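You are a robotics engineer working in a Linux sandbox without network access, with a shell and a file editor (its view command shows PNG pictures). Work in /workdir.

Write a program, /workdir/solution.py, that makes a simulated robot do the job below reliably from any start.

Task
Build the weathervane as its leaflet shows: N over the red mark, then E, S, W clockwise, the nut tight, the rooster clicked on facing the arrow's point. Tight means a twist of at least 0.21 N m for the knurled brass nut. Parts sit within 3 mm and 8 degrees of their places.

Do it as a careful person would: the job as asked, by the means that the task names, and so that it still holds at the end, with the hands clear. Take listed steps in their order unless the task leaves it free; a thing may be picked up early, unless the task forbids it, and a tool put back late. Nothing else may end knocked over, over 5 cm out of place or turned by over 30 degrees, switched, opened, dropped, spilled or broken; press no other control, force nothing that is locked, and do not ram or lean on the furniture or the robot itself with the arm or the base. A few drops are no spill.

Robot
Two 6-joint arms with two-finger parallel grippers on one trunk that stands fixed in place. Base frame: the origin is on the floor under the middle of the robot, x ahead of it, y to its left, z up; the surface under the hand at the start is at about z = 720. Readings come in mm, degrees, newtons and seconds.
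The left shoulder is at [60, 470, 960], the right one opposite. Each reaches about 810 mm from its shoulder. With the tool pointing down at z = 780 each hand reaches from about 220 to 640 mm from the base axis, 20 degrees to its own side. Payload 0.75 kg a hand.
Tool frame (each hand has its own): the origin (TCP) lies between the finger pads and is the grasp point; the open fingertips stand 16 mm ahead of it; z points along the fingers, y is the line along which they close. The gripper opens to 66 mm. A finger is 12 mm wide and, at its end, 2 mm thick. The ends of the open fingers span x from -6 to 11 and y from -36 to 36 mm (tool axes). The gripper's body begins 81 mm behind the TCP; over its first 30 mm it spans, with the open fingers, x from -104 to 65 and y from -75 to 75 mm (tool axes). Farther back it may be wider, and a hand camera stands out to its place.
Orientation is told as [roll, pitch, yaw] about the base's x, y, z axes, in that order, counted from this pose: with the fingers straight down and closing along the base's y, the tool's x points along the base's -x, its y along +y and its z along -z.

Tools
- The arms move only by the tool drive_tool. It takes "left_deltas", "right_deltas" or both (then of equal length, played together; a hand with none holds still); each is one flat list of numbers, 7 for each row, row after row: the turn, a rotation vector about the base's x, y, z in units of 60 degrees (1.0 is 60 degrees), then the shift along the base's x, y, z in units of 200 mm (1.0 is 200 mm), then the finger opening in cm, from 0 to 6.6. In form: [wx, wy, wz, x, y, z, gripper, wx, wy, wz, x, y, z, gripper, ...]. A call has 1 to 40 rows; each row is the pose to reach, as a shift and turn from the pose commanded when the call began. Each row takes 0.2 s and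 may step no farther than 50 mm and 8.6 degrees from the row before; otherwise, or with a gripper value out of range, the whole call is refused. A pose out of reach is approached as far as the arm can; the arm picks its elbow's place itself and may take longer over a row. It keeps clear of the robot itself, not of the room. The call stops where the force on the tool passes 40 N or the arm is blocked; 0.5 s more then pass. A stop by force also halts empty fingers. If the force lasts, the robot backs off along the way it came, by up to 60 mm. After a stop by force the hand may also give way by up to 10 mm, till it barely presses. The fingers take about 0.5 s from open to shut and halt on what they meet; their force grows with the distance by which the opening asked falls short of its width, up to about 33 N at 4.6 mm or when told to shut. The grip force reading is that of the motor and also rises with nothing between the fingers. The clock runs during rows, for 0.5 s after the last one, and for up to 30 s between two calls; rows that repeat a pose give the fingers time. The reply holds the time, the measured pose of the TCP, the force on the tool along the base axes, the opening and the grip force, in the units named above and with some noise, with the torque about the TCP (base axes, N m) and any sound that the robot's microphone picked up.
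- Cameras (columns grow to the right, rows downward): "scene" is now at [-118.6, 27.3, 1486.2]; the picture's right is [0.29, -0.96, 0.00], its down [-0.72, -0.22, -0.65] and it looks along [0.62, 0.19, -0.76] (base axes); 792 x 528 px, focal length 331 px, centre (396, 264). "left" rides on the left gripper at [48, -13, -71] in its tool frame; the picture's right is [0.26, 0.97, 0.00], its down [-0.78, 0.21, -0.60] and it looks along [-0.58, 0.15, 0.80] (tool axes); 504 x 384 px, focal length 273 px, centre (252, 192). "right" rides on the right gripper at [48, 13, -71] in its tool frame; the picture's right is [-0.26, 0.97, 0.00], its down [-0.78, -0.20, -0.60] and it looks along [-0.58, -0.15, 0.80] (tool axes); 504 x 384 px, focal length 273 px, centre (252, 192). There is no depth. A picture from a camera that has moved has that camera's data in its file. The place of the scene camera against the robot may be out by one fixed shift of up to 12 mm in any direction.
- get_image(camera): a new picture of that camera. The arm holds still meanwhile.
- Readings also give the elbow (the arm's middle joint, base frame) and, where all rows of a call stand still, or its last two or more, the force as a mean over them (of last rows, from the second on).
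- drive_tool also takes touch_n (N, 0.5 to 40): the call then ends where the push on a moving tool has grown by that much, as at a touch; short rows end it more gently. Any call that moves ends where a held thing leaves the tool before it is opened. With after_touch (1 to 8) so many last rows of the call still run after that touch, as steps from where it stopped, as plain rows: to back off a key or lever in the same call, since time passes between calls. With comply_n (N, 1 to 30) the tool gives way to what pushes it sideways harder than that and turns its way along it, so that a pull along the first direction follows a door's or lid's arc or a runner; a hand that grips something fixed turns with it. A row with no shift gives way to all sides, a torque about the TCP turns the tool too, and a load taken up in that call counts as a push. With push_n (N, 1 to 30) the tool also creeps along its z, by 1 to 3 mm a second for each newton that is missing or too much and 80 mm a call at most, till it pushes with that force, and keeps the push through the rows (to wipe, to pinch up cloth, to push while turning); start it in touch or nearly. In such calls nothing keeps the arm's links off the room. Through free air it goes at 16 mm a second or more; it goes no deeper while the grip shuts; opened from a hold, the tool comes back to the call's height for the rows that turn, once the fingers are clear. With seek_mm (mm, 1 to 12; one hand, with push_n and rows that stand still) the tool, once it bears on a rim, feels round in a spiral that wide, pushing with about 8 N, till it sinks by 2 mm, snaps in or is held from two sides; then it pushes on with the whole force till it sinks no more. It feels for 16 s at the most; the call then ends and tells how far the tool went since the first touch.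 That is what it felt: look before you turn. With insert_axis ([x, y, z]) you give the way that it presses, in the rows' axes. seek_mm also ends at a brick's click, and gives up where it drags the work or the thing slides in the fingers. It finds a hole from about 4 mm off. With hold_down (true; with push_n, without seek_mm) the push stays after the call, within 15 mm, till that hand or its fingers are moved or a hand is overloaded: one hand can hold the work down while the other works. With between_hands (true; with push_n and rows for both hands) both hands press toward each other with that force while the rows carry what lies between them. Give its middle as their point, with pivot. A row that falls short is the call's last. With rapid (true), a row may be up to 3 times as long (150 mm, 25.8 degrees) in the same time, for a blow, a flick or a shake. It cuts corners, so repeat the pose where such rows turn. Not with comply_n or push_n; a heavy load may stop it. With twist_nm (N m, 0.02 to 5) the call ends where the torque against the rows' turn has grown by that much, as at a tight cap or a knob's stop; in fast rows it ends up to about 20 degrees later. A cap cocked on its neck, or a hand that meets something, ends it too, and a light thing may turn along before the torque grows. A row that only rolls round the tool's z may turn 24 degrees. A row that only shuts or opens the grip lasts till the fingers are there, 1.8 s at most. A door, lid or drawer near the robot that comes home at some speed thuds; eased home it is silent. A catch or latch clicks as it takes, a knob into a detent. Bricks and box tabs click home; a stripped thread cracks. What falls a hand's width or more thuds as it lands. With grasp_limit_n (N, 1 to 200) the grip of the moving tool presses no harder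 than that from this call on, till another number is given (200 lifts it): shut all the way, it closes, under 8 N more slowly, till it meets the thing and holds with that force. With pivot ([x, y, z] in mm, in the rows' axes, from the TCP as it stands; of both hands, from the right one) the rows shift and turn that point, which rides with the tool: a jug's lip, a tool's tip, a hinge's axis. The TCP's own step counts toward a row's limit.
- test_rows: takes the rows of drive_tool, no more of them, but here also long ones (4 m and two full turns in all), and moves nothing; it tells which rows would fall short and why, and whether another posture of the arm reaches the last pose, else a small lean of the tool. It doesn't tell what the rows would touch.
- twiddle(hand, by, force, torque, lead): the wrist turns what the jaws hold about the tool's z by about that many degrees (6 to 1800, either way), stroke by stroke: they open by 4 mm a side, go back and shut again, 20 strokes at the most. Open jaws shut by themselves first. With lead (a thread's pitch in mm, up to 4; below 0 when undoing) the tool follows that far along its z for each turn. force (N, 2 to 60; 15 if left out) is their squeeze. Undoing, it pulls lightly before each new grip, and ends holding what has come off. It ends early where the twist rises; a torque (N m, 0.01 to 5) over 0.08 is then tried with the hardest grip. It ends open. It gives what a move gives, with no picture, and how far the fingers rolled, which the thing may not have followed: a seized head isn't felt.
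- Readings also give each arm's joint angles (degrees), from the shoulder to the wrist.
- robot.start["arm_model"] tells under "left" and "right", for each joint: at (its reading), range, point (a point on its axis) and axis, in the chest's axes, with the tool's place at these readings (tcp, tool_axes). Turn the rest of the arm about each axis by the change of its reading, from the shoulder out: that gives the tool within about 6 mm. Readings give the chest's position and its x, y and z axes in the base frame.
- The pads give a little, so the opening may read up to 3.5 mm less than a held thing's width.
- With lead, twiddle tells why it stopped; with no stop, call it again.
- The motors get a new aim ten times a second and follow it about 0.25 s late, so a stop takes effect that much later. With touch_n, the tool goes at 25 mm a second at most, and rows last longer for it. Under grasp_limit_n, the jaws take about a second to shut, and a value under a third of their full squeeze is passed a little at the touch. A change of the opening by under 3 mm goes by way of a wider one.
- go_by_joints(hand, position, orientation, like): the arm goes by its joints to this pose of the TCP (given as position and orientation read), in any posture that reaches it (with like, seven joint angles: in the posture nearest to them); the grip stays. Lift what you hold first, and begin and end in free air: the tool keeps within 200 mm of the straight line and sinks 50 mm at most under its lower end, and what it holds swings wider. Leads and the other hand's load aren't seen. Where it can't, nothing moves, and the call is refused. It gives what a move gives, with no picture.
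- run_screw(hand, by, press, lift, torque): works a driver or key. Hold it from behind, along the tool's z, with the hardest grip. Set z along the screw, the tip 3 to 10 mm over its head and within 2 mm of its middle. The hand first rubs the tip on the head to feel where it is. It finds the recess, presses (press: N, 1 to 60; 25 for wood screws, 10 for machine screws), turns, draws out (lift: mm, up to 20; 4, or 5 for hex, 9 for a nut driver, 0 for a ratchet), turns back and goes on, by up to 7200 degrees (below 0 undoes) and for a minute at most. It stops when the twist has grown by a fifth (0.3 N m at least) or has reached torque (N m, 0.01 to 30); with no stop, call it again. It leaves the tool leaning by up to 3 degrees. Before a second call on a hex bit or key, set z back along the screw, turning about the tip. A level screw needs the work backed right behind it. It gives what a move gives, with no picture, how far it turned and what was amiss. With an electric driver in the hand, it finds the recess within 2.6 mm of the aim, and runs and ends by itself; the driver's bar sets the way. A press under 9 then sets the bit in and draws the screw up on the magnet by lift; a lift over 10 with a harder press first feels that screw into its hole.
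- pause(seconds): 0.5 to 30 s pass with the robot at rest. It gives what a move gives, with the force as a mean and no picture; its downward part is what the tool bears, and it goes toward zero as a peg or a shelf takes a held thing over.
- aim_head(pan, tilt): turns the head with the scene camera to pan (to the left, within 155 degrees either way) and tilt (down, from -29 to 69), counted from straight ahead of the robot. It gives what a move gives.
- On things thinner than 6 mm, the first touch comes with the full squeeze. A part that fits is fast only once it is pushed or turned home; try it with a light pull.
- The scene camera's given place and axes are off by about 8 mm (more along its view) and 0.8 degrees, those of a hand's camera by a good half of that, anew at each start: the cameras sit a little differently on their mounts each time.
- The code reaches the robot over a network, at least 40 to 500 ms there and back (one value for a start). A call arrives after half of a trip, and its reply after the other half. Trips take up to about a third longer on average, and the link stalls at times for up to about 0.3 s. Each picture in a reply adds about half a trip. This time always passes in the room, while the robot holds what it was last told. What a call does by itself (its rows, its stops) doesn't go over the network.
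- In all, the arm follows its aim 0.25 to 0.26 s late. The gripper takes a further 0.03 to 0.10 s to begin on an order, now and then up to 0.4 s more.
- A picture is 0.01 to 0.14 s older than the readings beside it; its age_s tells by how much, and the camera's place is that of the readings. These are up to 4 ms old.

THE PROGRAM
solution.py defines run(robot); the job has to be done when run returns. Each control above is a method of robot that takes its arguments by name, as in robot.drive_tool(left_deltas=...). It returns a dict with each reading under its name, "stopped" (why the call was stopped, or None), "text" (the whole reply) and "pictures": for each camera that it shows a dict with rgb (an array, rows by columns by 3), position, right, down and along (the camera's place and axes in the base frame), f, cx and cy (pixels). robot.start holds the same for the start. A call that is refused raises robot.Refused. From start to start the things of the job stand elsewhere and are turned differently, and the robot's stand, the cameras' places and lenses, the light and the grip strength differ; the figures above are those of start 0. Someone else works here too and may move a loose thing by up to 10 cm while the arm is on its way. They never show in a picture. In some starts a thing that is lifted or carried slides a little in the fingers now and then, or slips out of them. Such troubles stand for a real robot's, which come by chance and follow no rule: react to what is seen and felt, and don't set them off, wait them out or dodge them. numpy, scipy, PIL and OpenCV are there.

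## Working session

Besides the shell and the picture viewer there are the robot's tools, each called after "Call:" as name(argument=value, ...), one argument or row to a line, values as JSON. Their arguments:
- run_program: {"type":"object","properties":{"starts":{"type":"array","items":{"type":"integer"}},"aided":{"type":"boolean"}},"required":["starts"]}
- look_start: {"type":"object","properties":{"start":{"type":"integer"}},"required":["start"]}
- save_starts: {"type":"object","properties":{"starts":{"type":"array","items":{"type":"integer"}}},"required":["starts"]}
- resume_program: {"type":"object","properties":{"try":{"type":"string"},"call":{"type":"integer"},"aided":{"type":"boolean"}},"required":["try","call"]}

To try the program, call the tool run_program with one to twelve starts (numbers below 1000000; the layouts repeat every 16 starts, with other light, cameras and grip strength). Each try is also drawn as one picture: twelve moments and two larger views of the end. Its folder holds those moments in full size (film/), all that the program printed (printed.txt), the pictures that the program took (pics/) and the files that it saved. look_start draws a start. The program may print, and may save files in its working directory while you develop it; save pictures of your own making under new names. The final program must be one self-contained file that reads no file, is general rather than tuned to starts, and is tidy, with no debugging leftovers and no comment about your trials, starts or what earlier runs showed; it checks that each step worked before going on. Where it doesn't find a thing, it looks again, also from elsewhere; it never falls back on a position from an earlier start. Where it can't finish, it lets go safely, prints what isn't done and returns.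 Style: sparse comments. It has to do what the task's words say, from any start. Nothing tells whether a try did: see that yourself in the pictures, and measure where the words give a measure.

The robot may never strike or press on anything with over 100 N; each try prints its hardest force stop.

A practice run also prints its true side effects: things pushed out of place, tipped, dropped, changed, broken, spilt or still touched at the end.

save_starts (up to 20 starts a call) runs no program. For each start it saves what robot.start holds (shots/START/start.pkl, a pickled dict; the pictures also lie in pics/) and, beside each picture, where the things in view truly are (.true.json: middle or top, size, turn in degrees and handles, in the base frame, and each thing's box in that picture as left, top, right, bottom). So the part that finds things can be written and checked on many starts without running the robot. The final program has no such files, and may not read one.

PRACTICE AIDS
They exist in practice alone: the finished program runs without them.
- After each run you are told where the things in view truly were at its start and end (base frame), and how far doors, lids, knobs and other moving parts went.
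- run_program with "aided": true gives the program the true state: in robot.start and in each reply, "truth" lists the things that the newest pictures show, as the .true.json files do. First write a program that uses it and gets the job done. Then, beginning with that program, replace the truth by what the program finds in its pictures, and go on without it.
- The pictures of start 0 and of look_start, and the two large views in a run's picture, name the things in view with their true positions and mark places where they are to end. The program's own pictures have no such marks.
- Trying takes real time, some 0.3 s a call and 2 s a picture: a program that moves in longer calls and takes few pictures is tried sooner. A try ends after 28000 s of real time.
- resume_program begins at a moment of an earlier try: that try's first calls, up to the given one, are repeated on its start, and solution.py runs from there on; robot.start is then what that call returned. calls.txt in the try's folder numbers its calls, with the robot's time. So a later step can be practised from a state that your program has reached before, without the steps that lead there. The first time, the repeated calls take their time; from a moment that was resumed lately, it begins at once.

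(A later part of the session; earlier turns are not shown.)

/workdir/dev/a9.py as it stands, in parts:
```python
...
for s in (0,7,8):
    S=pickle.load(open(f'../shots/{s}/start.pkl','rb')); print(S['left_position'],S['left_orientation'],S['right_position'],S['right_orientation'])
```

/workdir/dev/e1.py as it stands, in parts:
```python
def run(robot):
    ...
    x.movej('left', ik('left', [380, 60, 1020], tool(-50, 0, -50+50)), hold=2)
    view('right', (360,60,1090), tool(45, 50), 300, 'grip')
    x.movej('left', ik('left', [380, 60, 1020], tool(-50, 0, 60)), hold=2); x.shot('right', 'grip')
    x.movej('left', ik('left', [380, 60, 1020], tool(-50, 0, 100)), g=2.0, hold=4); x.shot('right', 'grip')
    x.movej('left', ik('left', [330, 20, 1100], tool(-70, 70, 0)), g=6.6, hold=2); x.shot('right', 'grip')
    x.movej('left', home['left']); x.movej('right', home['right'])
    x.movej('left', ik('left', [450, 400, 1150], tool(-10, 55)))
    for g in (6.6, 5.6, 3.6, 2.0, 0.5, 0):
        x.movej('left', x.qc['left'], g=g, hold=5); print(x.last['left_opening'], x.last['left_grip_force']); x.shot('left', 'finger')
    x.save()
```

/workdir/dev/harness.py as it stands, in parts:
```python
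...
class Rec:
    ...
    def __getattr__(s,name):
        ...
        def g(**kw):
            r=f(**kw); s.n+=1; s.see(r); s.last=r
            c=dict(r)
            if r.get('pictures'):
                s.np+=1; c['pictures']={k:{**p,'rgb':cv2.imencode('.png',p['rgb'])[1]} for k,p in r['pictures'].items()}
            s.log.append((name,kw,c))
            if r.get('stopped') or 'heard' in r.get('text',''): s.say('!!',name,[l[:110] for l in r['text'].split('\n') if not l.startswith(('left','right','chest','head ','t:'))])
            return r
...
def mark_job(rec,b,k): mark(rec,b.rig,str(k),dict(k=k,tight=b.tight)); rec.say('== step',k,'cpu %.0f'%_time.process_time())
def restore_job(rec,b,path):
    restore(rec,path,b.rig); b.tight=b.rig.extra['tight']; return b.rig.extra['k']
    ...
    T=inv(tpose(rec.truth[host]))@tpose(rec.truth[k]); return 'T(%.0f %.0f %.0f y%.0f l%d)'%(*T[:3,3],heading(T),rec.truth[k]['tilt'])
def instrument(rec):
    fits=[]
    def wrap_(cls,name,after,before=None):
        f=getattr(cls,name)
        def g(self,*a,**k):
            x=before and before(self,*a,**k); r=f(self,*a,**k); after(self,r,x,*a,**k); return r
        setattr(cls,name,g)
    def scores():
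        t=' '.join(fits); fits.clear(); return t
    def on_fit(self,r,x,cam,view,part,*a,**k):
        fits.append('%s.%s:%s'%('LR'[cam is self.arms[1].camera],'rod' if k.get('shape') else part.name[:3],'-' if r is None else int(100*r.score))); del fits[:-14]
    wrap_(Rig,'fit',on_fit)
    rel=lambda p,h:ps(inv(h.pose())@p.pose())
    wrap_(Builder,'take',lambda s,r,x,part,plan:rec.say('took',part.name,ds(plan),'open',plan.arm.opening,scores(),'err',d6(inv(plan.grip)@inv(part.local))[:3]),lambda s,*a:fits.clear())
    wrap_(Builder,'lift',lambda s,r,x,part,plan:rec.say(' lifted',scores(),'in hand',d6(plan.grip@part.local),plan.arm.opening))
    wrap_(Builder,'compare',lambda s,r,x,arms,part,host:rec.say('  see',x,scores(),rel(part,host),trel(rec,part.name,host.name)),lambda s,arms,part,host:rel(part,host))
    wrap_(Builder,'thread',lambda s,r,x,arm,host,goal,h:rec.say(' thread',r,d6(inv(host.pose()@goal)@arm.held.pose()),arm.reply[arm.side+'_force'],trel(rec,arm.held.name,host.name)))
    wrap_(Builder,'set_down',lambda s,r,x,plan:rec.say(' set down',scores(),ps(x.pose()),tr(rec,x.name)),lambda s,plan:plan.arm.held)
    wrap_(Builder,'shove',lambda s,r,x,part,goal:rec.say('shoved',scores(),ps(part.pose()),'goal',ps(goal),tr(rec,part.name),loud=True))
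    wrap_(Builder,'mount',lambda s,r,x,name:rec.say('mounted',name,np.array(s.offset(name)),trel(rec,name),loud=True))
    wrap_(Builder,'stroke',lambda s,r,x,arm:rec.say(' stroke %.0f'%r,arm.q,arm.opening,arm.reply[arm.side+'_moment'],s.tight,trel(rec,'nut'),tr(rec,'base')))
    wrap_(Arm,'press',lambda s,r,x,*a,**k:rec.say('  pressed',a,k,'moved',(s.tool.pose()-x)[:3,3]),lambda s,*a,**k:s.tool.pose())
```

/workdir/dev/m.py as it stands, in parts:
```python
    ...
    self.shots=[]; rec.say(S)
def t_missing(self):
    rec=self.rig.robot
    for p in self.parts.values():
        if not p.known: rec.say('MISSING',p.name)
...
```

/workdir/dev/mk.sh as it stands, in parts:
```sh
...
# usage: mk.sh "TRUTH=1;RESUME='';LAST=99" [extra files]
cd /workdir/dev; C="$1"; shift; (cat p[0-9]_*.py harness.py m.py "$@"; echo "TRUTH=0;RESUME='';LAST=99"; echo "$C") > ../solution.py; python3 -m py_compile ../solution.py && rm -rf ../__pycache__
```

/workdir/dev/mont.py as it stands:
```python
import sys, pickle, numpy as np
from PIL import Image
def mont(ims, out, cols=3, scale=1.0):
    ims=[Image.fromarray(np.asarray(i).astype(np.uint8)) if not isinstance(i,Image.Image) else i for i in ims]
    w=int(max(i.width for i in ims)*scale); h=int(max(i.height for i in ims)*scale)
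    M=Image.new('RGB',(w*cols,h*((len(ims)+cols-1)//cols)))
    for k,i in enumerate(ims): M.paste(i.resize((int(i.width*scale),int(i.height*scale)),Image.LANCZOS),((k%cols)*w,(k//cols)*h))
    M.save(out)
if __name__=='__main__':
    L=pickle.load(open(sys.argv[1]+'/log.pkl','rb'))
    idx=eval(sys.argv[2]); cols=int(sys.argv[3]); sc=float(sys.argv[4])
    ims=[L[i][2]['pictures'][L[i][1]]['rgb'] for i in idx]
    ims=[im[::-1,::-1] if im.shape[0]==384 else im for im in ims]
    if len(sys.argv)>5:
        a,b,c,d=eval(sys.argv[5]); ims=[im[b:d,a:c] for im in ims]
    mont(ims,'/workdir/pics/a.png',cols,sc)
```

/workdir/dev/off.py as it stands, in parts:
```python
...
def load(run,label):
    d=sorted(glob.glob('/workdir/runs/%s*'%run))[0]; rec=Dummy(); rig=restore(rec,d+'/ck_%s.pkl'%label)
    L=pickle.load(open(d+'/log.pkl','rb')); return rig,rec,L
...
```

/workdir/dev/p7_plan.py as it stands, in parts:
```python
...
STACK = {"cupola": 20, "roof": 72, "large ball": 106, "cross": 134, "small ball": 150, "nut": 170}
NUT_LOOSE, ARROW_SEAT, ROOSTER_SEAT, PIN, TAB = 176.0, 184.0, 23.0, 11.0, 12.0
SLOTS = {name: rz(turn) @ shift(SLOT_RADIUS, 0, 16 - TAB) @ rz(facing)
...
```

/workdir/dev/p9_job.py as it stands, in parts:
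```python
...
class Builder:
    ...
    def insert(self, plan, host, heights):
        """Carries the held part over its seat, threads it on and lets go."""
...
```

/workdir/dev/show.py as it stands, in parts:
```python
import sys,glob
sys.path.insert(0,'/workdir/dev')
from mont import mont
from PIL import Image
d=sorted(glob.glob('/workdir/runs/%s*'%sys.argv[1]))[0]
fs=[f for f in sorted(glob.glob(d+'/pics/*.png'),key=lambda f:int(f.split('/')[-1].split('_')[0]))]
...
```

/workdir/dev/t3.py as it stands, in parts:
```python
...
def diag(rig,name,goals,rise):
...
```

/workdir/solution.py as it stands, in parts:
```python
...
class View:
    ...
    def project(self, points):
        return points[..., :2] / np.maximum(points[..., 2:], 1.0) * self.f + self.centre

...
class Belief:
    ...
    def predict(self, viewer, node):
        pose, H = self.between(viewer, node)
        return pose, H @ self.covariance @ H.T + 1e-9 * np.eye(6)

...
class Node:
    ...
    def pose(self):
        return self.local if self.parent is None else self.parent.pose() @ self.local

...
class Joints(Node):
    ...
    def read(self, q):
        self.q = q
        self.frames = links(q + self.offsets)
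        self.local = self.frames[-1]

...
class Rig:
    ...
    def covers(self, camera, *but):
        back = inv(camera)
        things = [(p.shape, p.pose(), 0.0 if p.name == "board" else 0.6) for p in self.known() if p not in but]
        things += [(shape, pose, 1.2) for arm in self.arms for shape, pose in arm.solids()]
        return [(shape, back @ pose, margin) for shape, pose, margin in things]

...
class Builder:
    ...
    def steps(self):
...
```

Call:
run_program(
  starts=[7,9,2,0],
  aided=true,
)

```text
start 7: the program ran to its end; ended at 288 s after 141 calls; force stops 0; side effects: none; picture: runs/018_start7/film.png
truly, at the start (base frame, mm): weathervane base middle [490.0, 10.0, 831.0], turned -90.0 degrees; louvred cupola middle [507.0, 219.0, 755.0], turned 83.0 degrees; copper roof middle [604.0, 239.0, 743.0], turned 30.0 degrees; large copper ball middle [537.0, 107.0, 743.0], turned 159.0 degrees; compass cross middle [370.0, 180.0, 737.0], turned -90.0 degrees; small copper ball middle [266.0, -248.0, 730.0], turned 42.0 degrees; north letter middle [323.0, -120.0, 754.0], turned -90.0 degrees; east letter middle [385.0, -190.0, 754.0], turned -90.0 degrees; south letter middle [323.0, -190.0, 754.0], turned -90.0 degrees; west letter middle [385.0, -120.0, 754.0], turned -90.0 degrees; vane arrow middle [531.0, -177.0, 746.0], turned 94.0 degrees; knurled brass nut middle [452.0, -283.0, 727.0], turned -173.0 degrees; painted rooster middle [460.0, -149.0, 777.0], turned -90.0 degrees; grey parts board middle [420.0, 10.0, 730.0], turned -90.0 degrees; single flag base middle [640.0, 125.0, 741.0], turned -90.0 degrees
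truly, at the end (base frame, mm): weathervane base middle [342.0, 5.0, 831.0], turned -104.0 degrees; louvred cupola middle [343.0, 5.0, 775.0], turned -14.0 degrees; copper roof middle [343.0, 5.0, 818.0], turned -103.0 degrees; large copper ball middle [537.0, 105.0, 743.0], turned 153.0 degrees; compass cross middle [370.0, 180.0, 737.0], turned -90.0 degrees; small copper ball middle [266.0, -248.0, 730.0], turned 42.0 degrees; north letter middle [323.0, -120.0, 754.0], turned -90.0 degrees; east letter middle [385.0, -190.0, 754.0], turned -90.0 degrees; south letter middle [323.0, -190.0, 754.0], turned -90.0 degrees; west letter middle [385.0, -120.0, 754.0], turned -90.0 degrees; vane arrow middle [531.0, -177.0, 746.0], turned 94.0 degrees; knurled brass nut middle [452.0, -283.0, 727.0], turned -173.0 degrees; painted rooster middle [460.0, -150.0, 777.0], turned -90.0 degrees; single flag base middle [640.0, 125.0, 741.0], turned -90.0 degrees; grey parts board middle [420.0, 10.0, 730.0], turned -90.0 degrees; small navy stick flag middle [722.0, 215.0, 723.0], turned -92.0 degrees
[46 121s 168r] shoved L.bas:64 (342.7 8.0 729.1 y-103.8 l0.8) goal (340.7 7.1 729.4 y-104.5 l0.3) base true [342.0, 5.0, 831.0] yaw -104.0 tilt 0 z [729.0, 934.0]
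[84 191s 282r] mounted cupola [ 0.6 -0.2  0.2] T(-0 1 20 y90 l0)
[129 262s 381r] mounted roof [1.  0.2 0.1] T(-0 1 72 y1 l0)
Trouble: the fingers didn't get the large ball
Traceback (most recent call last):
  File "solution.py", line 1823, in g
    x=before and before(self,*a,**k); r=f(self,*a,**k); after(self,r,x,*a,**k); return r
                                        ~^^^^^^^^^^^^^
  File "solution.py", line 1634, in lift
    self.take(part, plan)
    ~~~~~~~~~^^^^^^^^^^^^
  File "solution.py", line 1823, in g
    x=before and before(self,*a,**k); r=f(self,*a,**k); after(self,r,x,*a,**k); return r
                                        ~^^^^^^^^^^^^^
  File "solution.py", line 1484, in take
    raise Trouble("the fingers didn't get the %s" % part.name)
<run_path>.Trouble: the fingers didn't get the large ball

start 9: the program ran to its end; ended at 1157 s after 721 calls; force stops 0; side effects: vane arrow is still touched; picture: runs/018_start9/film.png
truly, at the start (base frame, mm): weathervane base middle [540.0, 160.0, 831.0], turned -90.0 degrees; louvred cupola middle [585.0, 283.0, 755.0], turned -179.0 degrees; copper roof middle [555.0, 380.0, 746.0], turned -90.0 degrees; large copper ball middle [331.0, -99.0, 743.0], turned 130.0 degrees; compass cross middle [420.0, 330.0, 737.0], turned -90.0 degrees; small copper ball middle [306.0, 131.0, 730.0], turned -35.0 degrees; north letter middle [373.0, 30.0, 754.0], turned -90.0 degrees; east letter middle [435.0, -40.0, 754.0], turned -90.0 degrees; south letter middle [373.0, -40.0, 754.0], turned -90.0 degrees; west letter middle [435.0, 30.0, 754.0], turned -90.0 degrees; vane arrow middle [575.0, 0.0, 746.0], turned -90.0 degrees; knurled brass nut middle [379.0, 197.0, 736.0], turned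 -131.0 degrees; painted rooster middle [510.0, 1.0, 777.0], turned -90.0 degrees; grey parts board middle [470.0, 160.0, 730.0], turned -90.0 degrees
truly, at the end (base frame, mm): weathervane base middle [512.0, 241.0, 831.0], turned -91.0 degrees; louvred cupola middle [512.0, 241.0, 775.0], turned -91.0 degrees; copper roof middle [511.0, 241.0, 818.0], turned -90.0 degrees; large copper ball middle [513.0, 241.0, 849.0], turned -90.0 degrees; compass cross middle [512.0, 240.0, 871.0], turned -92.0 degrees; small copper ball middle [512.0, 240.0, 889.0], turned 114.0 degrees; north letter middle [447.0, 242.0, 892.0], turned -3.0 degrees; east letter middle [514.0, 306.0, 892.0], turned -91.0 degrees; south letter middle [578.0, 238.0, 892.0], turned -2.0 degrees; west letter middle [510.0, 174.0, 892.0], turned -92.0 degrees; vane arrow middle [511.0, 241.0, 959.0], turned -89.0 degrees; knurled brass nut middle [512.0, 241.0, 906.0], turned -142.0 degrees; painted rooster middle [510.0, 1.0, 777.0], turned -90.0 degrees; grey parts board middle [471.0, 160.0, 730.0], turned -90.0 degrees; single flag base middle [690.0, 275.0, 741.0], turned -90.0 degrees; table tool drawer middle [492.0, 280.0, 608.0], slid to 0.0 (shut 0.0, open 300.0)
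truly, parts that move: table tool drawer slides from 0 (shut) to 300 (open) mm: 0 at the start, 0 to 0 on the way, 0 at the end
[80 191s 279r] shoved L.bas:67 (511.0 241.3 728.4 y-90.2 l0.2) goal (510.9 240.1 728.4 y-89.7 l0.0) base true [510.0, 242.0, 831.0] yaw -90.0 tilt 0 z [729.0, 934.0]
[110 247s 356r] mounted cupola [0.4 0.9 0.4] T(0 0 20 y-1 l0)
[159 314s 458r] mounted roof [ 0.8 -0.9  1. ] T(0 -1 72 y0 l0)
[191 371s 530r] mounted large ball [1.4 1.  0.8] T(1 0 106 y2 l0)
[243 440s 623r] mounted cross [0.8 0.8 0.9] T(0 0 134 y1 l0)
[286 501s 710r] mounted small ball [0.8 1.7 1.5] T(0 0 150 y3 l0)
[332 559s 802r] mounted nut [0.5 4.3 0.4] T(0 0 176 y0 l0)
[472 846s 1241r] mounted N [0.5 0.2 2.2] T(-1 -65 138 y88 l0)
[525 917s 1343r] mounted W [1.  1.7 0.4] T(66 0 138 y-1 l0)
[558 966s 1408r] mounted S [0.8 0.  1.1] T(1 67 138 y89 l0)
[607 1027s 1512r] mounted E [0.4 0.3 0.8] T(-66 1 138 y0 l0)
Trouble: the arrow doesn't go on
Traceback (most recent call last):
  File "solution.py", line 1738, in attempt
    return step(*arguments)
  File "solution.py", line 1823, in g
    x=before and before(self,*a,**k); r=f(self,*a,**k); after(self,r,x,*a,**k); return r
                                        ~^^^^^^^^^^^^^
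  File "solution.py", line 1669, in mount
    if not self.insert(plan, host, [gate - rest for gate in gates(name)])[0]:
           ~~~~~~~~~~~^^^^^^^^^^^^^^^^^^^^^^^^^^^^^^^^^^^^^^^^^^^^^^^^^^^
  File "solution.py", line 1612, in insert
    raise Trouble("the %s doesn't go on" % part.name)
<run_path>.Trouble: the arrow doesn't go on

start 2: the program ran to its end; ended at 385 s after 160 calls; force stops 0; side effects: none; picture: runs/018_start2/film.png
truly, at the start (base frame, mm): weathervane base middle [451.0, 165.0, 831.0], turned -45.0 degrees; louvred cupola middle [350.0, 450.0, 746.0], turned 9.0 degrees; copper roof middle [305.0, 331.0, 746.0], turned -45.0 degrees; large copper ball middle [515.0, -131.0, 743.0], turned -7.0 degrees; compass cross middle [246.0, 201.0, 737.0], turned -45.0 degrees; small copper ball middle [541.0, 326.0, 730.0], turned 36.0 degrees; north letter middle [425.0, -45.0, 754.0], turned -45.0 degrees; east letter middle [518.0, -50.0, 754.0], turned -45.0 degrees; south letter middle [474.0, -94.0, 754.0], turned -45.0 degrees; west letter middle [468.0, -1.0, 754.0], turned -45.0 degrees; vane arrow middle [589.0, 77.0, 746.0], turned -45.0 degrees; knurled brass nut middle [353.0, -10.0, 736.0], turned 50.0 degrees; painted rooster middle [542.0, 32.0, 777.0], turned -45.0 degrees; grey parts board middle [401.0, 116.0, 730.0], turned -45.0 degrees; single flag base middle [470.0, 364.0, 741.0], turned -45.0 degrees; small navy stick flag middle [464.0, 486.0, 723.0], turned -47.0 degrees
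truly, at the end (base frame, mm): weathervane base middle [375.0, 119.0, 831.0], turned -28.0 degrees; louvred cupola middle [375.0, 119.0, 775.0], turned -29.0 degrees; copper roof middle [375.0, 119.0, 818.0], turned -27.0 degrees; large copper ball middle [515.0, -132.0, 743.0], turned -7.0 degrees; compass cross middle [246.0, 200.0, 737.0], turned -45.0 degrees; small copper ball middle [541.0, 326.0, 730.0], turned 36.0 degrees; north letter middle [425.0, -45.0, 754.0], turned -45.0 degrees; east letter middle [518.0, -50.0, 754.0], turned -45.0 degrees; south letter middle [474.0, -94.0, 754.0], turned -45.0 degrees; west letter middle [469.0, -1.0, 754.0], turned -45.0 degrees; vane arrow middle [589.0, 77.0, 746.0], turned -45.0 degrees; knurled brass nut middle [353.0, -10.0, 736.0], turned 50.0 degrees; painted rooster middle [381.0, 272.0, 777.0], turned 30.0 degrees; grey parts board middle [401.0, 116.0, 730.0], turned -45.0 degrees; long-staffed vintage flag cloth middle [154.0, 656.0, 1067.0]; single flag base middle [470.0, 364.0, 741.0], turned -45.0 degrees
[65 171s 245r] shoved L.bas:71 (375.9 120.0 729.1 y-27.5 l0.2) goal (373.9 116.4 729.1 y-29.9 l0.1) base true [375.0, 120.0, 831.0] yaw -28.0 tilt 0 z [729.0, 934.0]
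[119 283s 404r] mounted cupola [1.9 0.1 2.1] T(0 0 20 y-1 l0)
[157 372s 521r] mounted roof [ 1.7 -0.3  0.7] T(0 0 72 y1 l0)
Trouble: the large ball isn't where it was
Traceback (most recent call last):
  File "solution.py", line 1634, in lift
    self.take(part, plan)
    ~~~~~~~~~^^^^^^^^^^^^
  File "solution.py", line 1823, in g
    x=before and before(self,*a,**k); r=f(self,*a,**k); after(self,r,x,*a,**k); return r
                                        ~^^^^^^^^^^^^^
  File "solution.py", line 1474, in take
    self.confirm(arm, part)
    ~~~~~~~~~~~~^^^^^^^^^^^
  File "solution.py", line 1463, in confirm
    raise Trouble("the %s isn't where it was" % part.name)
<run_path>.Trouble: the large ball isn't where it was

start 0: the program ran to its end; ended at 92 s after 33 calls; force stops 0; side effects: none; picture: runs/018_start0/film.png
truly, at the start (base frame, mm): weathervane base middle [490.0, 10.0, 831.0], turned -90.0 degrees; louvred cupola middle [555.0, 114.0, 755.0], turned 0.0 degrees; copper roof middle [555.0, 253.0, 746.0], turned -91.0 degrees; large copper ball middle [504.0, 182.0, 743.0], turned -177.0 degrees; compass cross middle [370.0, 180.0, 737.0], turned -90.0 degrees; small copper ball middle [267.0, -187.0, 730.0], turned -33.0 degrees; north letter middle [323.0, -120.0, 754.0], turned -90.0 degrees; east letter middle [385.0, -190.0, 754.0], turned -90.0 degrees; south letter middle [323.0, -190.0, 754.0], turned -90.0 degrees; west letter middle [385.0, -120.0, 754.0], turned -90.0 degrees; vane arrow middle [519.0, -204.0, 746.0], turned 76.0 degrees; knurled brass nut middle [351.0, -69.0, 736.0], turned -78.0 degrees; painted rooster middle [460.0, -149.0, 777.0], turned -90.0 degrees; grey parts board middle [420.0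, 10.0, 730.0], turned -90.0 degrees
truly, at the end (base frame, mm): weathervane base middle [490.0, 10.0, 831.0], turned -90.0 degrees; louvred cupola middle [555.0, 114.0, 755.0], turned 0.0 degrees; copper roof middle [555.0, 253.0, 746.0], turned -91.0 degrees; compass cross middle [370.0, 180.0, 737.0], turned -90.0 degrees; small copper ball middle [267.0, -187.0, 730.0], turned -33.0 degrees; north letter middle [323.0, -120.0, 754.0], turned -90.0 degrees; east letter middle [385.0, -190.0, 754.0], turned -90.0 degrees; south letter middle [323.0, -190.0, 754.0], turned -90.0 degrees; west letter middle [385.0, -120.0, 754.0], turned -90.0 degrees; vane arrow middle [519.0, -204.0, 746.0], turned 76.0 degrees; knurled brass nut middle [351.0, -69.0, 736.0], turned -78.0 degrees; painted rooster middle [460.0, -149.0, 777.0], turned -90.0 degrees; grey parts board middle [420.0, 10.0, 730.0], turned -90.0 degrees; single flag base middle [640.0, 125.0, 741.0], turned -90.0 degrees; stickless flag middle [784.0, -127.0, 721.0]
Trouble: the nut isn't where it was
Traceback (most recent call last):
  File "solution.py", line 1634, in lift
    self.take(part, plan)
    ~~~~~~~~~^^^^^^^^^^^^
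  File "solution.py", line 1823, in g
    x=before and before(self,*a,**k); r=f(self,*a,**k); after(self,r,x,*a,**k); return r
                                        ~^^^^^^^^^^^^^
  File "solution.py", line 1474, in take
    self.confirm(arm, part)
    ~~~~~~~~~~~~^^^^^^^^^^^
  File "solution.py", line 1463, in confirm
    raise Trouble("the %s isn't where it was" % part.name)
<run_path>.Trouble: the nut isn't where it was
```

```bash
cd /workdir/runs; sed -n '/mounted nut/,$p' 018_start9/trace.txt | cut -c1-250 | head -75
```

```text
[332 559s 802r] mounted nut [0.5 4.3 0.4] T(0 0 176 y0 l0)
[332 559s 802r] == step 8 cpu 71
[335 573s 812r]   see (-0.3 0.4 174.3 y-0.1 l0.5) L.bas:65 L.nut:72 L.rod:66 (-0.1 -0.0 174.4 y0.2 l0.4) T(0 0 176 y0 l0)
[339 581s 823r]   see (-0.1 -0.0 174.4 y0.2 l0.4) R.bas:86 R.nut:48 R.rod:- L.bas:66 L.nut:68 L.rod:64 (-0.1 -0.2 174.6 y0.0 l0.9) T(0 0 176 y0 l0)
[344 594s 852r]  stroke 280 [-26.7  32.4  69.3  -0.6  78.  134.6] 25.1 [-0.04, 0.3, 0.06] False T(0 0 175 y87 l0) base true [511.0, 241.0, 831.0] yaw -91.0 tilt 0 z [729.0, 934.0]
[356 621s 889r]  stroke 280 [-26.7  32.   70.5  -0.6  76.9 134.7] 25.8 [-0.05, -0.08, 0.02] False T(0 0 174 y167 l0) base true [511.0, 241.0, 831.0] yaw -90.0 tilt 0 z [729.0, 934.0]
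[366 647s 928r]  stroke 280 [-26.4  31.9  70.9  -1.3  76.4 135. ] 26.6 [0.25, 0.33, 0.03] False T(0 0 173 y-112 l0) base true [511.0, 242.0, 831.0] yaw -90.0 tilt 0 z [729.0, 934.0]
[378 674s 969r]  stroke 280 [-26.7  32.3  71.3  -0.7  75.9 134.6] 25.2 [-0.36, -0.33, 0.11] False T(0 0 173 y-31 l0) base true [511.0, 242.0, 831.0] yaw -91.0 tilt 0 z [729.0, 934.0]
[390 701s 1012r]  stroke 280 [-26.5  31.8  71.2  -0.9  75.7 134.8] 24.9 [0.03, 0.09, 0.04] False T(1 0 172 y46 l0) base true [511.0, 242.0, 831.0] yaw -91.0 tilt 0 z [729.0, 934.0]
[402 728s 1064r]  stroke 280 [-26.7  32.1  72.3  -0.9  74.4 134.9] 24.0 [-0.24, -0.42, 0.08] False T(0 0 171 y128 l0) base true [511.0, 242.0, 831.0] yaw -91.0 tilt 0 z [729.0, 934.0]
[413 755s 1106r]  stroke 280 [-26.5  31.7  72.2  -1.1  74.8 134.7] 26.3 [-0.12, -0.29, 0.08] False T(0 0 170 y-150 l0) base true [511.0, 242.0, 831.0] yaw -91.0 tilt 0 z [729.0, 934.0]
[424 784s 1152r] !! drive_tool ['stopped in row 39 (left hand): the torque grew by the amount asked; the commanded pose is now the measured one']
[425 784s 1154r]  stroke 262 [-26.5  32.2  72.7  -1.2  73.7 116.5] 24.7 [0.11, -0.02, 0.02] True T(0 0 170 y-51 l0) base true [511.0, 242.0, 831.0] yaw -91.0 tilt 0 z [729.0, 934.0]
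[430 789s 1164r]   see (-0.1 -0.2 162.4 y0.0 l0.9) R.bas:47 R.nut:68 R.rod:72 L.bas:65 L.nut:70 L.rod:62 (0.0 -0.1 170.1 y2.5 l1.5) T(0 0 170 y-51 l0)
[430 789s 1164r] == step 9 cpu 74
[440 808s 1181r] took N L0 w5 x0(-0.6) open 3.6 L.N:64 err [-0.5  0.1  2.4]
[442 810s 1184r]  lifted L.N:65 in hand [-0.1  0.6  2.2  0.   1.1  2.1] 3.6
[444 814s 1190r]   see (-1.6 -65.6 37.1 y90.2 l0.2) L.cro:68 L.N:66 (-1.6 -65.1 37.2 y90.0 l0.8) T(0 -65 38 y89 l2)
[447 821s 1200r]   see (-1.9 -65.6 35.1 y90.1 l0.9) R.cro:50 R.N:72 L.cro:73 L.N:67 (-1.4 -65.9 35.8 y89.8 l1.3) T(-1 -65 36 y89 l2)
[453 825s 1207r]   see (0.0 -66.5 23.5 y89.8 l0.2) R.cro:52 R.N:72 L.cro:82 L.N:64 (0.4 -67.2 24.0 y89.8 l0.5) T(0 -66 24 y89 l1)
[459 830s 1215r]   see (0.4 -66.1 24.9 y90.0 l0.3) R.cro:51 R.N:74 L.cro:81 L.N:65 (0.7 -66.6 25.2 y90.0 l0.2) T(0 -66 25 y89 l1)
[465 840s 1230r] !! drive_tool ['the left tool went since the first touch: [0.3, -0.2, -10.7]', 'stopped in row 2 (left hand): it sank and bears again, or is held from two sides; the commanded pose is now th']
[466 841s 1232r]   pressed (4,) {'seek_mm': 3} moved [  0.1  -0.1 -10.4]
[467 842s 1234r]  thread True [ 0.4 -0.6 -0.  -0.3 -0.1  0.3] [13.5, -8.7, 3.2] T(0 -65 4 y89 l1)
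[472 846s 1241r]   see (0.6 -65.7 4.0 y90.3 l0.3) R.cro:51 R.N:69 L.cro:62 L.N:70 (0.3 -65.8 4.2 y87.8 l0.3) T(0 -65 4 y89 l0)
[472 846s 1241r] mounted N [0.5 0.2 2.2] T(-1 -65 138 y88 l0)
[472 846s 1241r] == step 10 cpu 77
[482 865s 1259r] took W L0 w5 x0(-0.6) open 3.8 L.W:63 err [-1.  -0.2  0.7]
[484 867s 1264r]  lifted L.W:59 in hand [-0.6  0.3  1.4  0.3  0.5  0.1] 3.7
[486 871s 1269r]   see (66.1 0.0 35.5 y0.1 l0.2) L.cro:67 L.W:60 (65.2 0.5 36.6 y0.6 l0.5) T(65 1 35 y1 l1)
[489 879s 1280r]   see (65.6 1.1 37.5 y0.6 l0.6) R.cro:59 R.W:51 L.cro:68 L.W:63 (64.6 0.3 39.2 y0.6 l0.7) T(65 0 36 y1 l1)
[493 882s 1285r]   see (65.7 -0.2 24.7 y-0.0 l0.2) R.cro:60 R.W:60 L.cro:65 L.W:68 (64.9 -0.9 24.9 y0.1 l0.5) T(66 -1 22 y0 l0)
[496 883s 1288r]   see (66.2 0.4 23.1 y-0.2 l0.0) R.cro:61 R.W:60 L.cro:66 L.W:68 (65.4 -0.5 22.5 y-0.3 l0.4) T(66 -1 20 y0 l0)
[503 888s 1297r]   see (66.6 0.0 32.9 y-0.1 l0.8) R.cro:61 R.W:57 L.cro:66 L.W:59 (65.9 -0.9 33.0 y-0.4 l0.5) T(66 -2 30 y0 l1)
[508 892s 1302r]   see (66.2 0.3 26.3 y0.1 l0.1) R.cro:60 R.W:60 L.cro:66 L.W:67 (65.6 -0.7 26.1 y-0.0 l0.3) T(66 -1 23 y0 l0)
[517 909s 1328r] !! drive_tool ['the left tool went since the first touch: [-0.3, 2.7, -11.9]', 'stopped in row 2 (left hand): it sank and bears again, or is held from two sides; the commanded pose is now th']
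[518 910s 1330r]   pressed (4,) {'seek_mm': 3} moved [ -0.6   2.3 -11.7]
[520 913s 1335r]  thread True [-0.2  2.4  1.9  0.7 -0.3  0.1] [9.1, -5.8, 17.3] T(66 0 3 y0 l1)
[525 917s 1343r]   see (66.1 2.5 6.2 y0.1 l0.9) R.cro:60 R.W:66 L.cro:65 L.W:66 (66.1 1.0 5.7 y-0.3 l0.4) T(66 1 4 y0 l0)
[525 917s 1343r] mounted W [1.  1.7 0.4] T(66 0 138 y-1 l0)
[525 917s 1343r] == step 11 cpu 80
[537 939s 1363r] took S L5 w5 x0(-0.6) open 3.9 L.S:61 err [-1.3  0.7  1.2]
[539 941s 1367r]  lifted L.S:61 in hand [-0.   0.4  1.7 -0.2  1.   0.9] 3.9
[541 947s 1375r]   see (-1.8 63.9 34.7 y90.2 l0.6) L.cro:67 L.S:66 (-2.0 63.9 33.7 y89.9 l1.0) T(-2 64 34 y90 l1)
[544 952s 1383r]   see (-2.1 64.1 32.6 y89.9 l1.0) R.cro:49 R.S:62 L.cro:73 L.S:66 (-1.8 63.6 32.5 y89.8 l0.7) T(-1 63 33 y90 l1)
[549 956s 1390r]   see (0.1 66.1 24.0 y90.0 l0.1) R.cro:50 R.S:65 L.cro:75 L.S:63 (0.3 65.7 24.5 y90.2 l0.2) T(-0 66 24 y90 l1)
[553 962s 1398r]  thread True [ 0.9 -0.  -0.8 -0.  -0.4  0.1] [13.9, -5.9, 11.9] T(-0 67 4 y90 l1)
[558 966s 1408r]   see (0.0 67.0 3.4 y90.1 l0.4) R.cro:52 R.S:72 L.cro:73 L.S:63 (0.1 66.8 4.0 y89.3 l0.8) T(-0 67 4 y90 l0)
[558 966s 1408r] mounted S [0.8 0.  1.1] T(1 67 138 y89 l0)
[558 966s 1408r] == step 12 cpu 82
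[566 984s 1425r] took E L20 w5 x0(-0.3) open 4.0 L.E:58 err [-0.4 -0.6  0.1]
[568 986s 1430r]  lifted L.E:63 in hand [0.7 1.4 0.6 1.8 0.4 0.1] 4.0
[570 992s 1439r]   see (-66.7 -1.4 32.6 y0.2 l0.5) L.cro:63 L.E:63 (-67.5 -2.9 32.4 y-0.7 l0.8) T(-68 -3 32 y0 l1)
[573 998s 1451r]   see (-67.2 -2.0 32.1 y-0.6 l0.7) R.cro:54 R.E:54 L.cro:66 L.E:63 (-68.4 -3.4 32.3 y-0.8 l0.9) T(-68 -3 31 y0 l0)
[577 1001s 1458r]   see (-65.8 0.1 24.3 y-0.3 l0.4) R.cro:54 R.E:57 L.cro:66 L.E:63 (-66.6 -1.0 24.3 y-0.6 l0.7) T(-66 -0 23 y0 l1)
[581 1003s 1465r]   see (-66.1 0.3 27.8 y0.3 l0.6) R.cro:56 R.E:54 L.cro:66 L.E:63 (-66.6 -0.9 27.6 y0.2 l0.6) T(-67 -0 26 y1 l1)
[588 1009s 1477r]   see (-65.8 -0.3 26.1 y0.0 l0.3) R.cro:55 R.E:51 L.cro:66 L.E:63 (-66.4 -1.3 26.1 y0.0 l0.4) T(-67 -0 25 y1 l1)
[593 1012s 1487r]   see (-66.1 -0.6 24.7 y0.1 l0.3) R.cro:56 R.E:54 L.cro:65 L.E:65 (-66.4 -1.9 24.5 y0.0 l0.5) T(-67 -1 23 y1 l1)
[602 1023s 1504r]  thread True [ 0.4  0.5  1.   0.3 -0.2  0.1] [-0.6, 0.9, 7.4] T(-66 -0 4 y1 l1)
[607 1027s 1512r]   see (-65.7 0.2 5.2 y0.1 l0.3) R.cro:57 R.E:59 L.cro:59 L.E:60 (-65.7 -0.2 4.3 y0.6 l0.6) T(-66 -0 4 y1 l0)
[607 1027s 1512r] mounted E [0.4 0.3 0.8] T(-66 1 138 y0 l0)
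[607 1027s 1512r] == step 13 cpu 86
[615 1047s 1532r] took arrow L20 w6 x0(4.5) open 5.1 L.arr:76 err [-1.6 -0.1 -0.9]
[617 1049s 1536r]  lifted L.arr:75 in hand [ 1.6  1.6 -1.1 -2.3  0.1 -0.7] 5.1
[619 1054s 1543r]   see (1.5 -1.3 222.6 y-0.3 l0.3) L.bas:63 L.arr:69 L.rod:61 (1.8 -1.7 222.9 y-0.3 l0.5) T(1 -2 222 y1 l1)
[622 1061s 1553r]   see (1.6 -1.6 220.8 y-0.2 l0.7) R.bas:76 R.arr:76 R.rod:52 L.bas:65 L.arr:71 L.rod:63 (1.3 -2.3 220.7 y0.1 l0.3) T(0 -2 219 y1 l1)
[626 1064s 1561r]   see (-0.1 -0.1 211.3 y0.0 l0.2) R.bas:76 R.arr:75 R.rod:51 L.bas:69 L.arr:72 L.rod:69 (-0.6 -0.4 210.7 y-0.1 l0.3) T(-1 -1 210 y1 l1)
[632 1073s 1578r]  thread False [ 1.7  3.4  4.1  1.  -0.7  0. ] [4.1, -3.3, 17.1] T(-0 1 188 y1 l3)
[635 1076s 1588r]   see (0.8 3.2 219.0 y0.3 l1.3) R.bas:78 R.arr:75 R.rod:56 L.bas:72 L.arr:65 L.rod:71 (-1.3 0.4 219.3 y0.6 l3.7) T(-1 1 219 y1 l3)
[642 1082s 1598r]   see (0.1 0.1 217.2 y0.1 l0.3) R.bas:79 R.arr:76 R.rod:59 L.bas:62 L.arr:70 L.rod:61 (-0.5 -1.1 217.1 y-0.1 l0.1) T(-1 -1 216 y1 l2)
[647 1085s 1605r]   see (-0.2 -0.1 209.8 y-0.1 l0.3) R.bas:78 R.arr:75 R.rod:57 L.bas:69 L.arr:70 L.rod:75 (-0.5 -0.9 209.5 y-0.1 l0.3) T(-1 -1 209 y1 l1)
[654 1091s 1616r]   see (0.6 -0.4 217.2 y-0.1 l0.2) R.bas:78 R.arr:75 R.rod:59 L.bas:55 L.arr:71 L.rod:54 (0.4 -1.4 217.2 y0.0 l0.2) T(0 -1 216 y1 l2)
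[661 1096s 1625r]   see (0.0 -0.2 210.6 y-0.1 l0.4) R.bas:78 R.arr:74 R.rod:56 L.bas:76 L.arr:69 L.rod:81 (-0.3 -1.4 210.2 y-0.3 l0.6) T(0 -1 209 y0 l1)
[673 1110s 1650r]  thread False [ 0.9  2.2  4.   1.1 -0.5  0.2] [1.4, 1.0, 17.1] T(0 0 188 y1 l2)
[676 1113s 1660r]   see (1.7 0.9 214.9 y0.3 l1.1) R.bas:78 R.arr:76 R.rod:56 L.bas:59 L.arr:73 L.rod:59 (0.4 -0.7 215.1 y0.5 l1.6) T(1 0 215 y1 l2)
```

```bash
cd /workdir; tail -3 runs/018_start7/trace.txt | cut -c1-200; python3 - <<'E'
import sys,glob
sys.path.insert(0,'dev')
from mont import mont
from PIL import Image
ims=[]
for r,n in (('018_start7',1),('018_start2',1),('018_start0',1),('018_start9',3)):
    fs=sorted(glob.glob('runs/%s/pics/*.png'%r),key=lambda f:int(f.split('/')[-1].split('_')[0]))[-n:]; print(fs)
    ims+=[Image.open(f).rotate(180) for f in fs]
mont(ims,'pics/a.png',3,1.0)
E
```

```text
[129 262s 381r]   see (1.2 0.7 73.6 y-0.1 l0.6) R.bas:74 R.roo:77 R.rod:70 L.bas:76 L.roo:77 L.rod:76 (0.8 0.6 72.2 y0.0 l0.1) T(-0 1 72 y1 l0)
[129 262s 381r] mounted roof [1.  0.2 0.1] T(-0 1 72 y1 l0)
[129 262s 381r] == step 4 cpu 44
['runs/018_start7/pics/159_left.png']
['runs/018_start2/pics/188_right.png']
['runs/018_start0/pics/042_left.png']
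['runs/018_start9/pics/761_left.png', 'runs/018_start9/pics/763_right.png', 'runs/018_start9/pics/764_left.png']
```

View /workdir/pics/a.png

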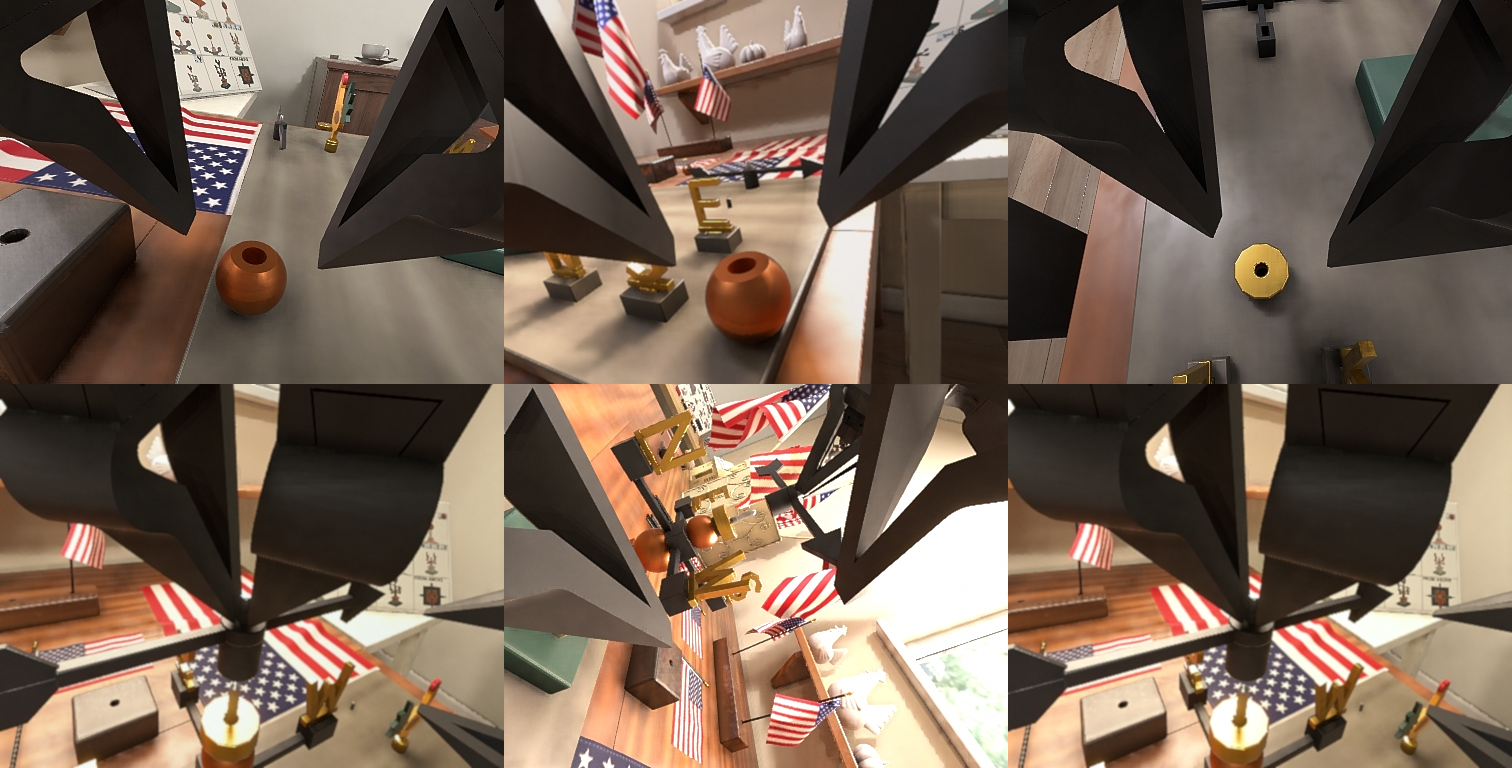

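```bash
cd /workdir/dev; sed -i 's/NUT_LOOSE, ARROW_SEAT, ROOSTER_SEAT, PIN, TAB = 176.0, 184.0/NUT_LOOSE, ARROW_SEAT, ROOSTER_SEAT, PIN, TAB = 176.0, 188.0/' p7_plan.py
cat > rp.py <<'E'
"""replay: b,rec,F=replay('018_start7',4[,upto step]) ; F = list of (call, view, part, prior, cov, found, shape)"""
import glob,pickle,os,sys,cv2,numpy as np,traceback
sys.path.insert(0,'/workdir/dev')
from mont import mont
class End(Exception): pass
class Tape:
    Refused=type('Refused',(Exception,),{})
    def __init__(s,L,i): s.L,s.i,s.start=L,i,L[0][2]
    def __getattr__(s,name):
        def g(**kw):
            s.i+=1
            if s.i>=len(s.L) or s.L[s.i][0]!=name: raise End('tape: %d %s'%(s.i,name))
            r=dict(s.L[s.i][2])
            if r.get('pictures'): r['pictures']={k:{**p,'rgb':cv2.imdecode(p['rgb'],1)} for k,p in r['pictures'].items()}
            return r
        return g
def replay(run,k,last=None,own=False,stop=None):
    d=sorted(glob.glob('/workdir/runs/%s*'%run))[0]; G={'__name__':'x'}; os.chdir('/tmp')
    src=''.join(open(f).read() for f in sorted(glob.glob('/workdir/dev/p[0-9]_*.py'))+['/workdir/dev/harness.py','/workdir/dev/m.py']) if own else open(d+'/solution.py').read()
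    exec(compile(src,'sol','exec'),G); L=pickle.load(open(d+'/log.pkl','rb'))
    if stop: L=L[:stop+1]
    tape=Tape(L,0); rec=G['Rec'](tape); G['instrument'](rec); F=[]; R=G['Rig']; f0=R.fit
    if os.path.exists('trace.txt'): os.remove('trace.txt')
    def fit(self,cam,view,part,*a,**kw):
        p,c=self.belief.predict(cam,part); cov=self.covers(cam.pose(),part); r=f0(self,cam,view,part,*a,**kw); F.append((rec.n,view,part,p,c,r,kw.get('shape') or part.shape,cov)); del F[:-40]; return r
    R.fit=fit
    if G.get('TRUTH'): G['Finder'].find_board,G['Finder'].find_all,G['Finder'].find_missing=G['t_board'],G['t_all'],G['t_missing']
    b=G['Builder'](rec)
    if k: G['restore_job'](rec,b,d+'/ck_%d.pkl'%k); tape.i=rec.n
    try:
        for j,step in enumerate(b.steps()):
            if k<=j<=(k if last is None else last): step()
    except Exception as e: print('ended:',repr(e),rec.n); (traceback.print_exc(limit=-3) if not isinstance(e,(End,G['Trouble'])) else None)
    return b,rec,F,G
def pic(G,e,scale=3,half=60):
    n,view,part,p,c,r,shape,cov=e; im=cv2.resize(view.rgb,None,fx=scale,fy=scale,interpolation=cv2.INTER_CUBIC)
    for T,col in ((p,(0,255,255)),(r and r.pose,(0,255,0))):
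        if T is not None:
            t=G['Trace'](view,shape,T,cov,400)
            for q in (view.project(G['apply'](T,t.points))+.5)*scale-.5: cv2.circle(im,(int(q[0]*16),int(q[1]*16)),12,col,-1,cv2.LINE_AA,4)
    x,y=(np.clip(view.project(G['apply'](p,shape.middle)),half,view.size-half)*scale).astype(int); h=half*scale
    im=np.ascontiguousarray(im[y-h:y+h,x-h:x+h][::-1,::-1]); cv2.putText(im,'%d %s %s'%(n,part.name,r and round(r.score,2)),(4,16),0,.55,(255,255,255),2); return im
def tell(G,e):
    n,view,part,p,c,r,shape,cov=e
    print(n,part.name,r and round(r.score,2),'sd',np.sqrt(np.diag(c))*[1,1,1,57,57,57],'off',r and G['d6'](G['inv'](p)@r.pose))
E
cat > t5.py <<'E'
from rp import *
ims=[]
for run,k in (('018_start7',4),('018_start2',4),('018_start0',1)):
    b,rec,F,G=replay(run,k); tell(G,F[-1]); ims.append(pic(G,F[-1])); p=F[-1][2]; print(G['ps'](p.pose()),G['tr'](rec,p.name))
    if run.endswith('7'):
        for e in rec.log[-14:]: print(e[0],e[2].get('left_position'),e[2].get('left_opening'),e[2].get('left_force'),e[2].get('left_joint angles'))
mont(ims,'/workdir/pics/a.png',3,1)
E
python3 t5.py
```

```text
Trouble: the fingers didn't get the large ball
ended: Trouble("the fingers didn't get the large ball") 141
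132 large ball 0.89 sd [0.6 0.6 0.6 0.2 0.2 1.4] off [-0.5  1.5  1.   0.1  0.1  0. ]
(537.9 108.1 729.1 y159.0 l0.0) large ball true [537.0, 105.0, 743.0] yaw 153.0 tilt 0 z [729.0, 757.0]
start [327.4, 135.9, 1019.5] 66.0 [-0.1, 0.6, 0.2] [51.3, 14.1, 0.0, 79.1, 0.0, 87.5, 51.3]
drive_tool [352.1, 33.0, 880.2] 34.9 [6.6, -6.8, -5.1] [45.3, 28.8, 0.0, 91.5, 42.3, 47.9, -81.3]
drive_tool [539.3, 130.7, 799.9] 48.9 [-11.5, 6.8, 4.8] [27.2, 52.2, 0.0, 60.9, 28.6, 60.1, -79.1]
get_image None None None None
drive_tool [539.9, 117.4, 769.4] 48.9 [-21.3, 12.7, 5.5] [28.3, 57.1, 0.0, 57.5, 29.0, 58.6, -78.3]
drive_tool [540.2, 115.3, 769.3] 48.9 [-20.4, 10.8, 5.0] [28.6, 57.4, 0.0, 56.8, 28.6, 58.8, -78.0]
drive_tool [538.6, 115.7, 769.3] 48.9 [-21.8, 11.5, 4.2] [28.6, 57.4, 0.0, 56.7, 28.4, 59.3, -78.0]
drive_tool [537.7, 111.4, 756.5] 48.9 [-20.6, 12.2, 5.7] [29.1, 59.1, 0.0, 55.8, 28.5, 58.4, -78.1]
drive_tool [540.1, 109.3, 757.4] 48.9 [-1.1, 2.2, 3.8] [29.1, 59.1, 0.0, 55.8, 29.1, 57.6, -78.1]
drive_tool [537.4, 110.3, 756.0] 48.9 [-23.8, 13.5, 5.4] [29.1, 59.4, 0.0, 55.4, 28.6, 58.7, -77.7]
drive_tool [538.4, 109.9, 755.8] 32.2 [7.6, -3.7, 2.8] [29.1, 59.4, 0.0, 55.5, 28.7, 58.3, -78.0]
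drive_tool [537.9, 109.5, 755.5] 48.5 [-6.4, 4.0, 3.2] [29.2, 59.4, 0.0, 55.5, 28.6, 58.3, -77.8]
drive_tool [538.5, 128.3, 794.1] 48.5 [22.5, -12.8, -8.5] [27.4, 53.5, 0.0, 59.5, 28.5, 60.9, -78.5]
Trouble: the large ball isn't where it was
ended: Trouble("the large ball isn't where it was") 160
160 large ball 0.39 sd [1.9 2.1 1.8 0.4 0.4 1.5] off [-1.6 -3.1 -6.9  0.3  0.1  0.1]
(516.2 -132.9 729.0 y-7.0 l0.0) large ball true [515.0, -132.0, 743.0] yaw -7.0 tilt 0 z [729.0, 757.0]
Trouble: the nut isn't where it was
ended: Trouble("the nut isn't where it was") 33
33 nut 0.21 sd [1.2 1.  0.9 0.3 0.3 1.5] off [-1.1  2.2  0.6 -0.1 -0.1 -0.2]
(354.8 -71.1 728.9 y-78.0 l0.0) nut true [351.0, -69.0, 736.0] yaw -78.0 tilt 0 z [729.0, 743.0]
```

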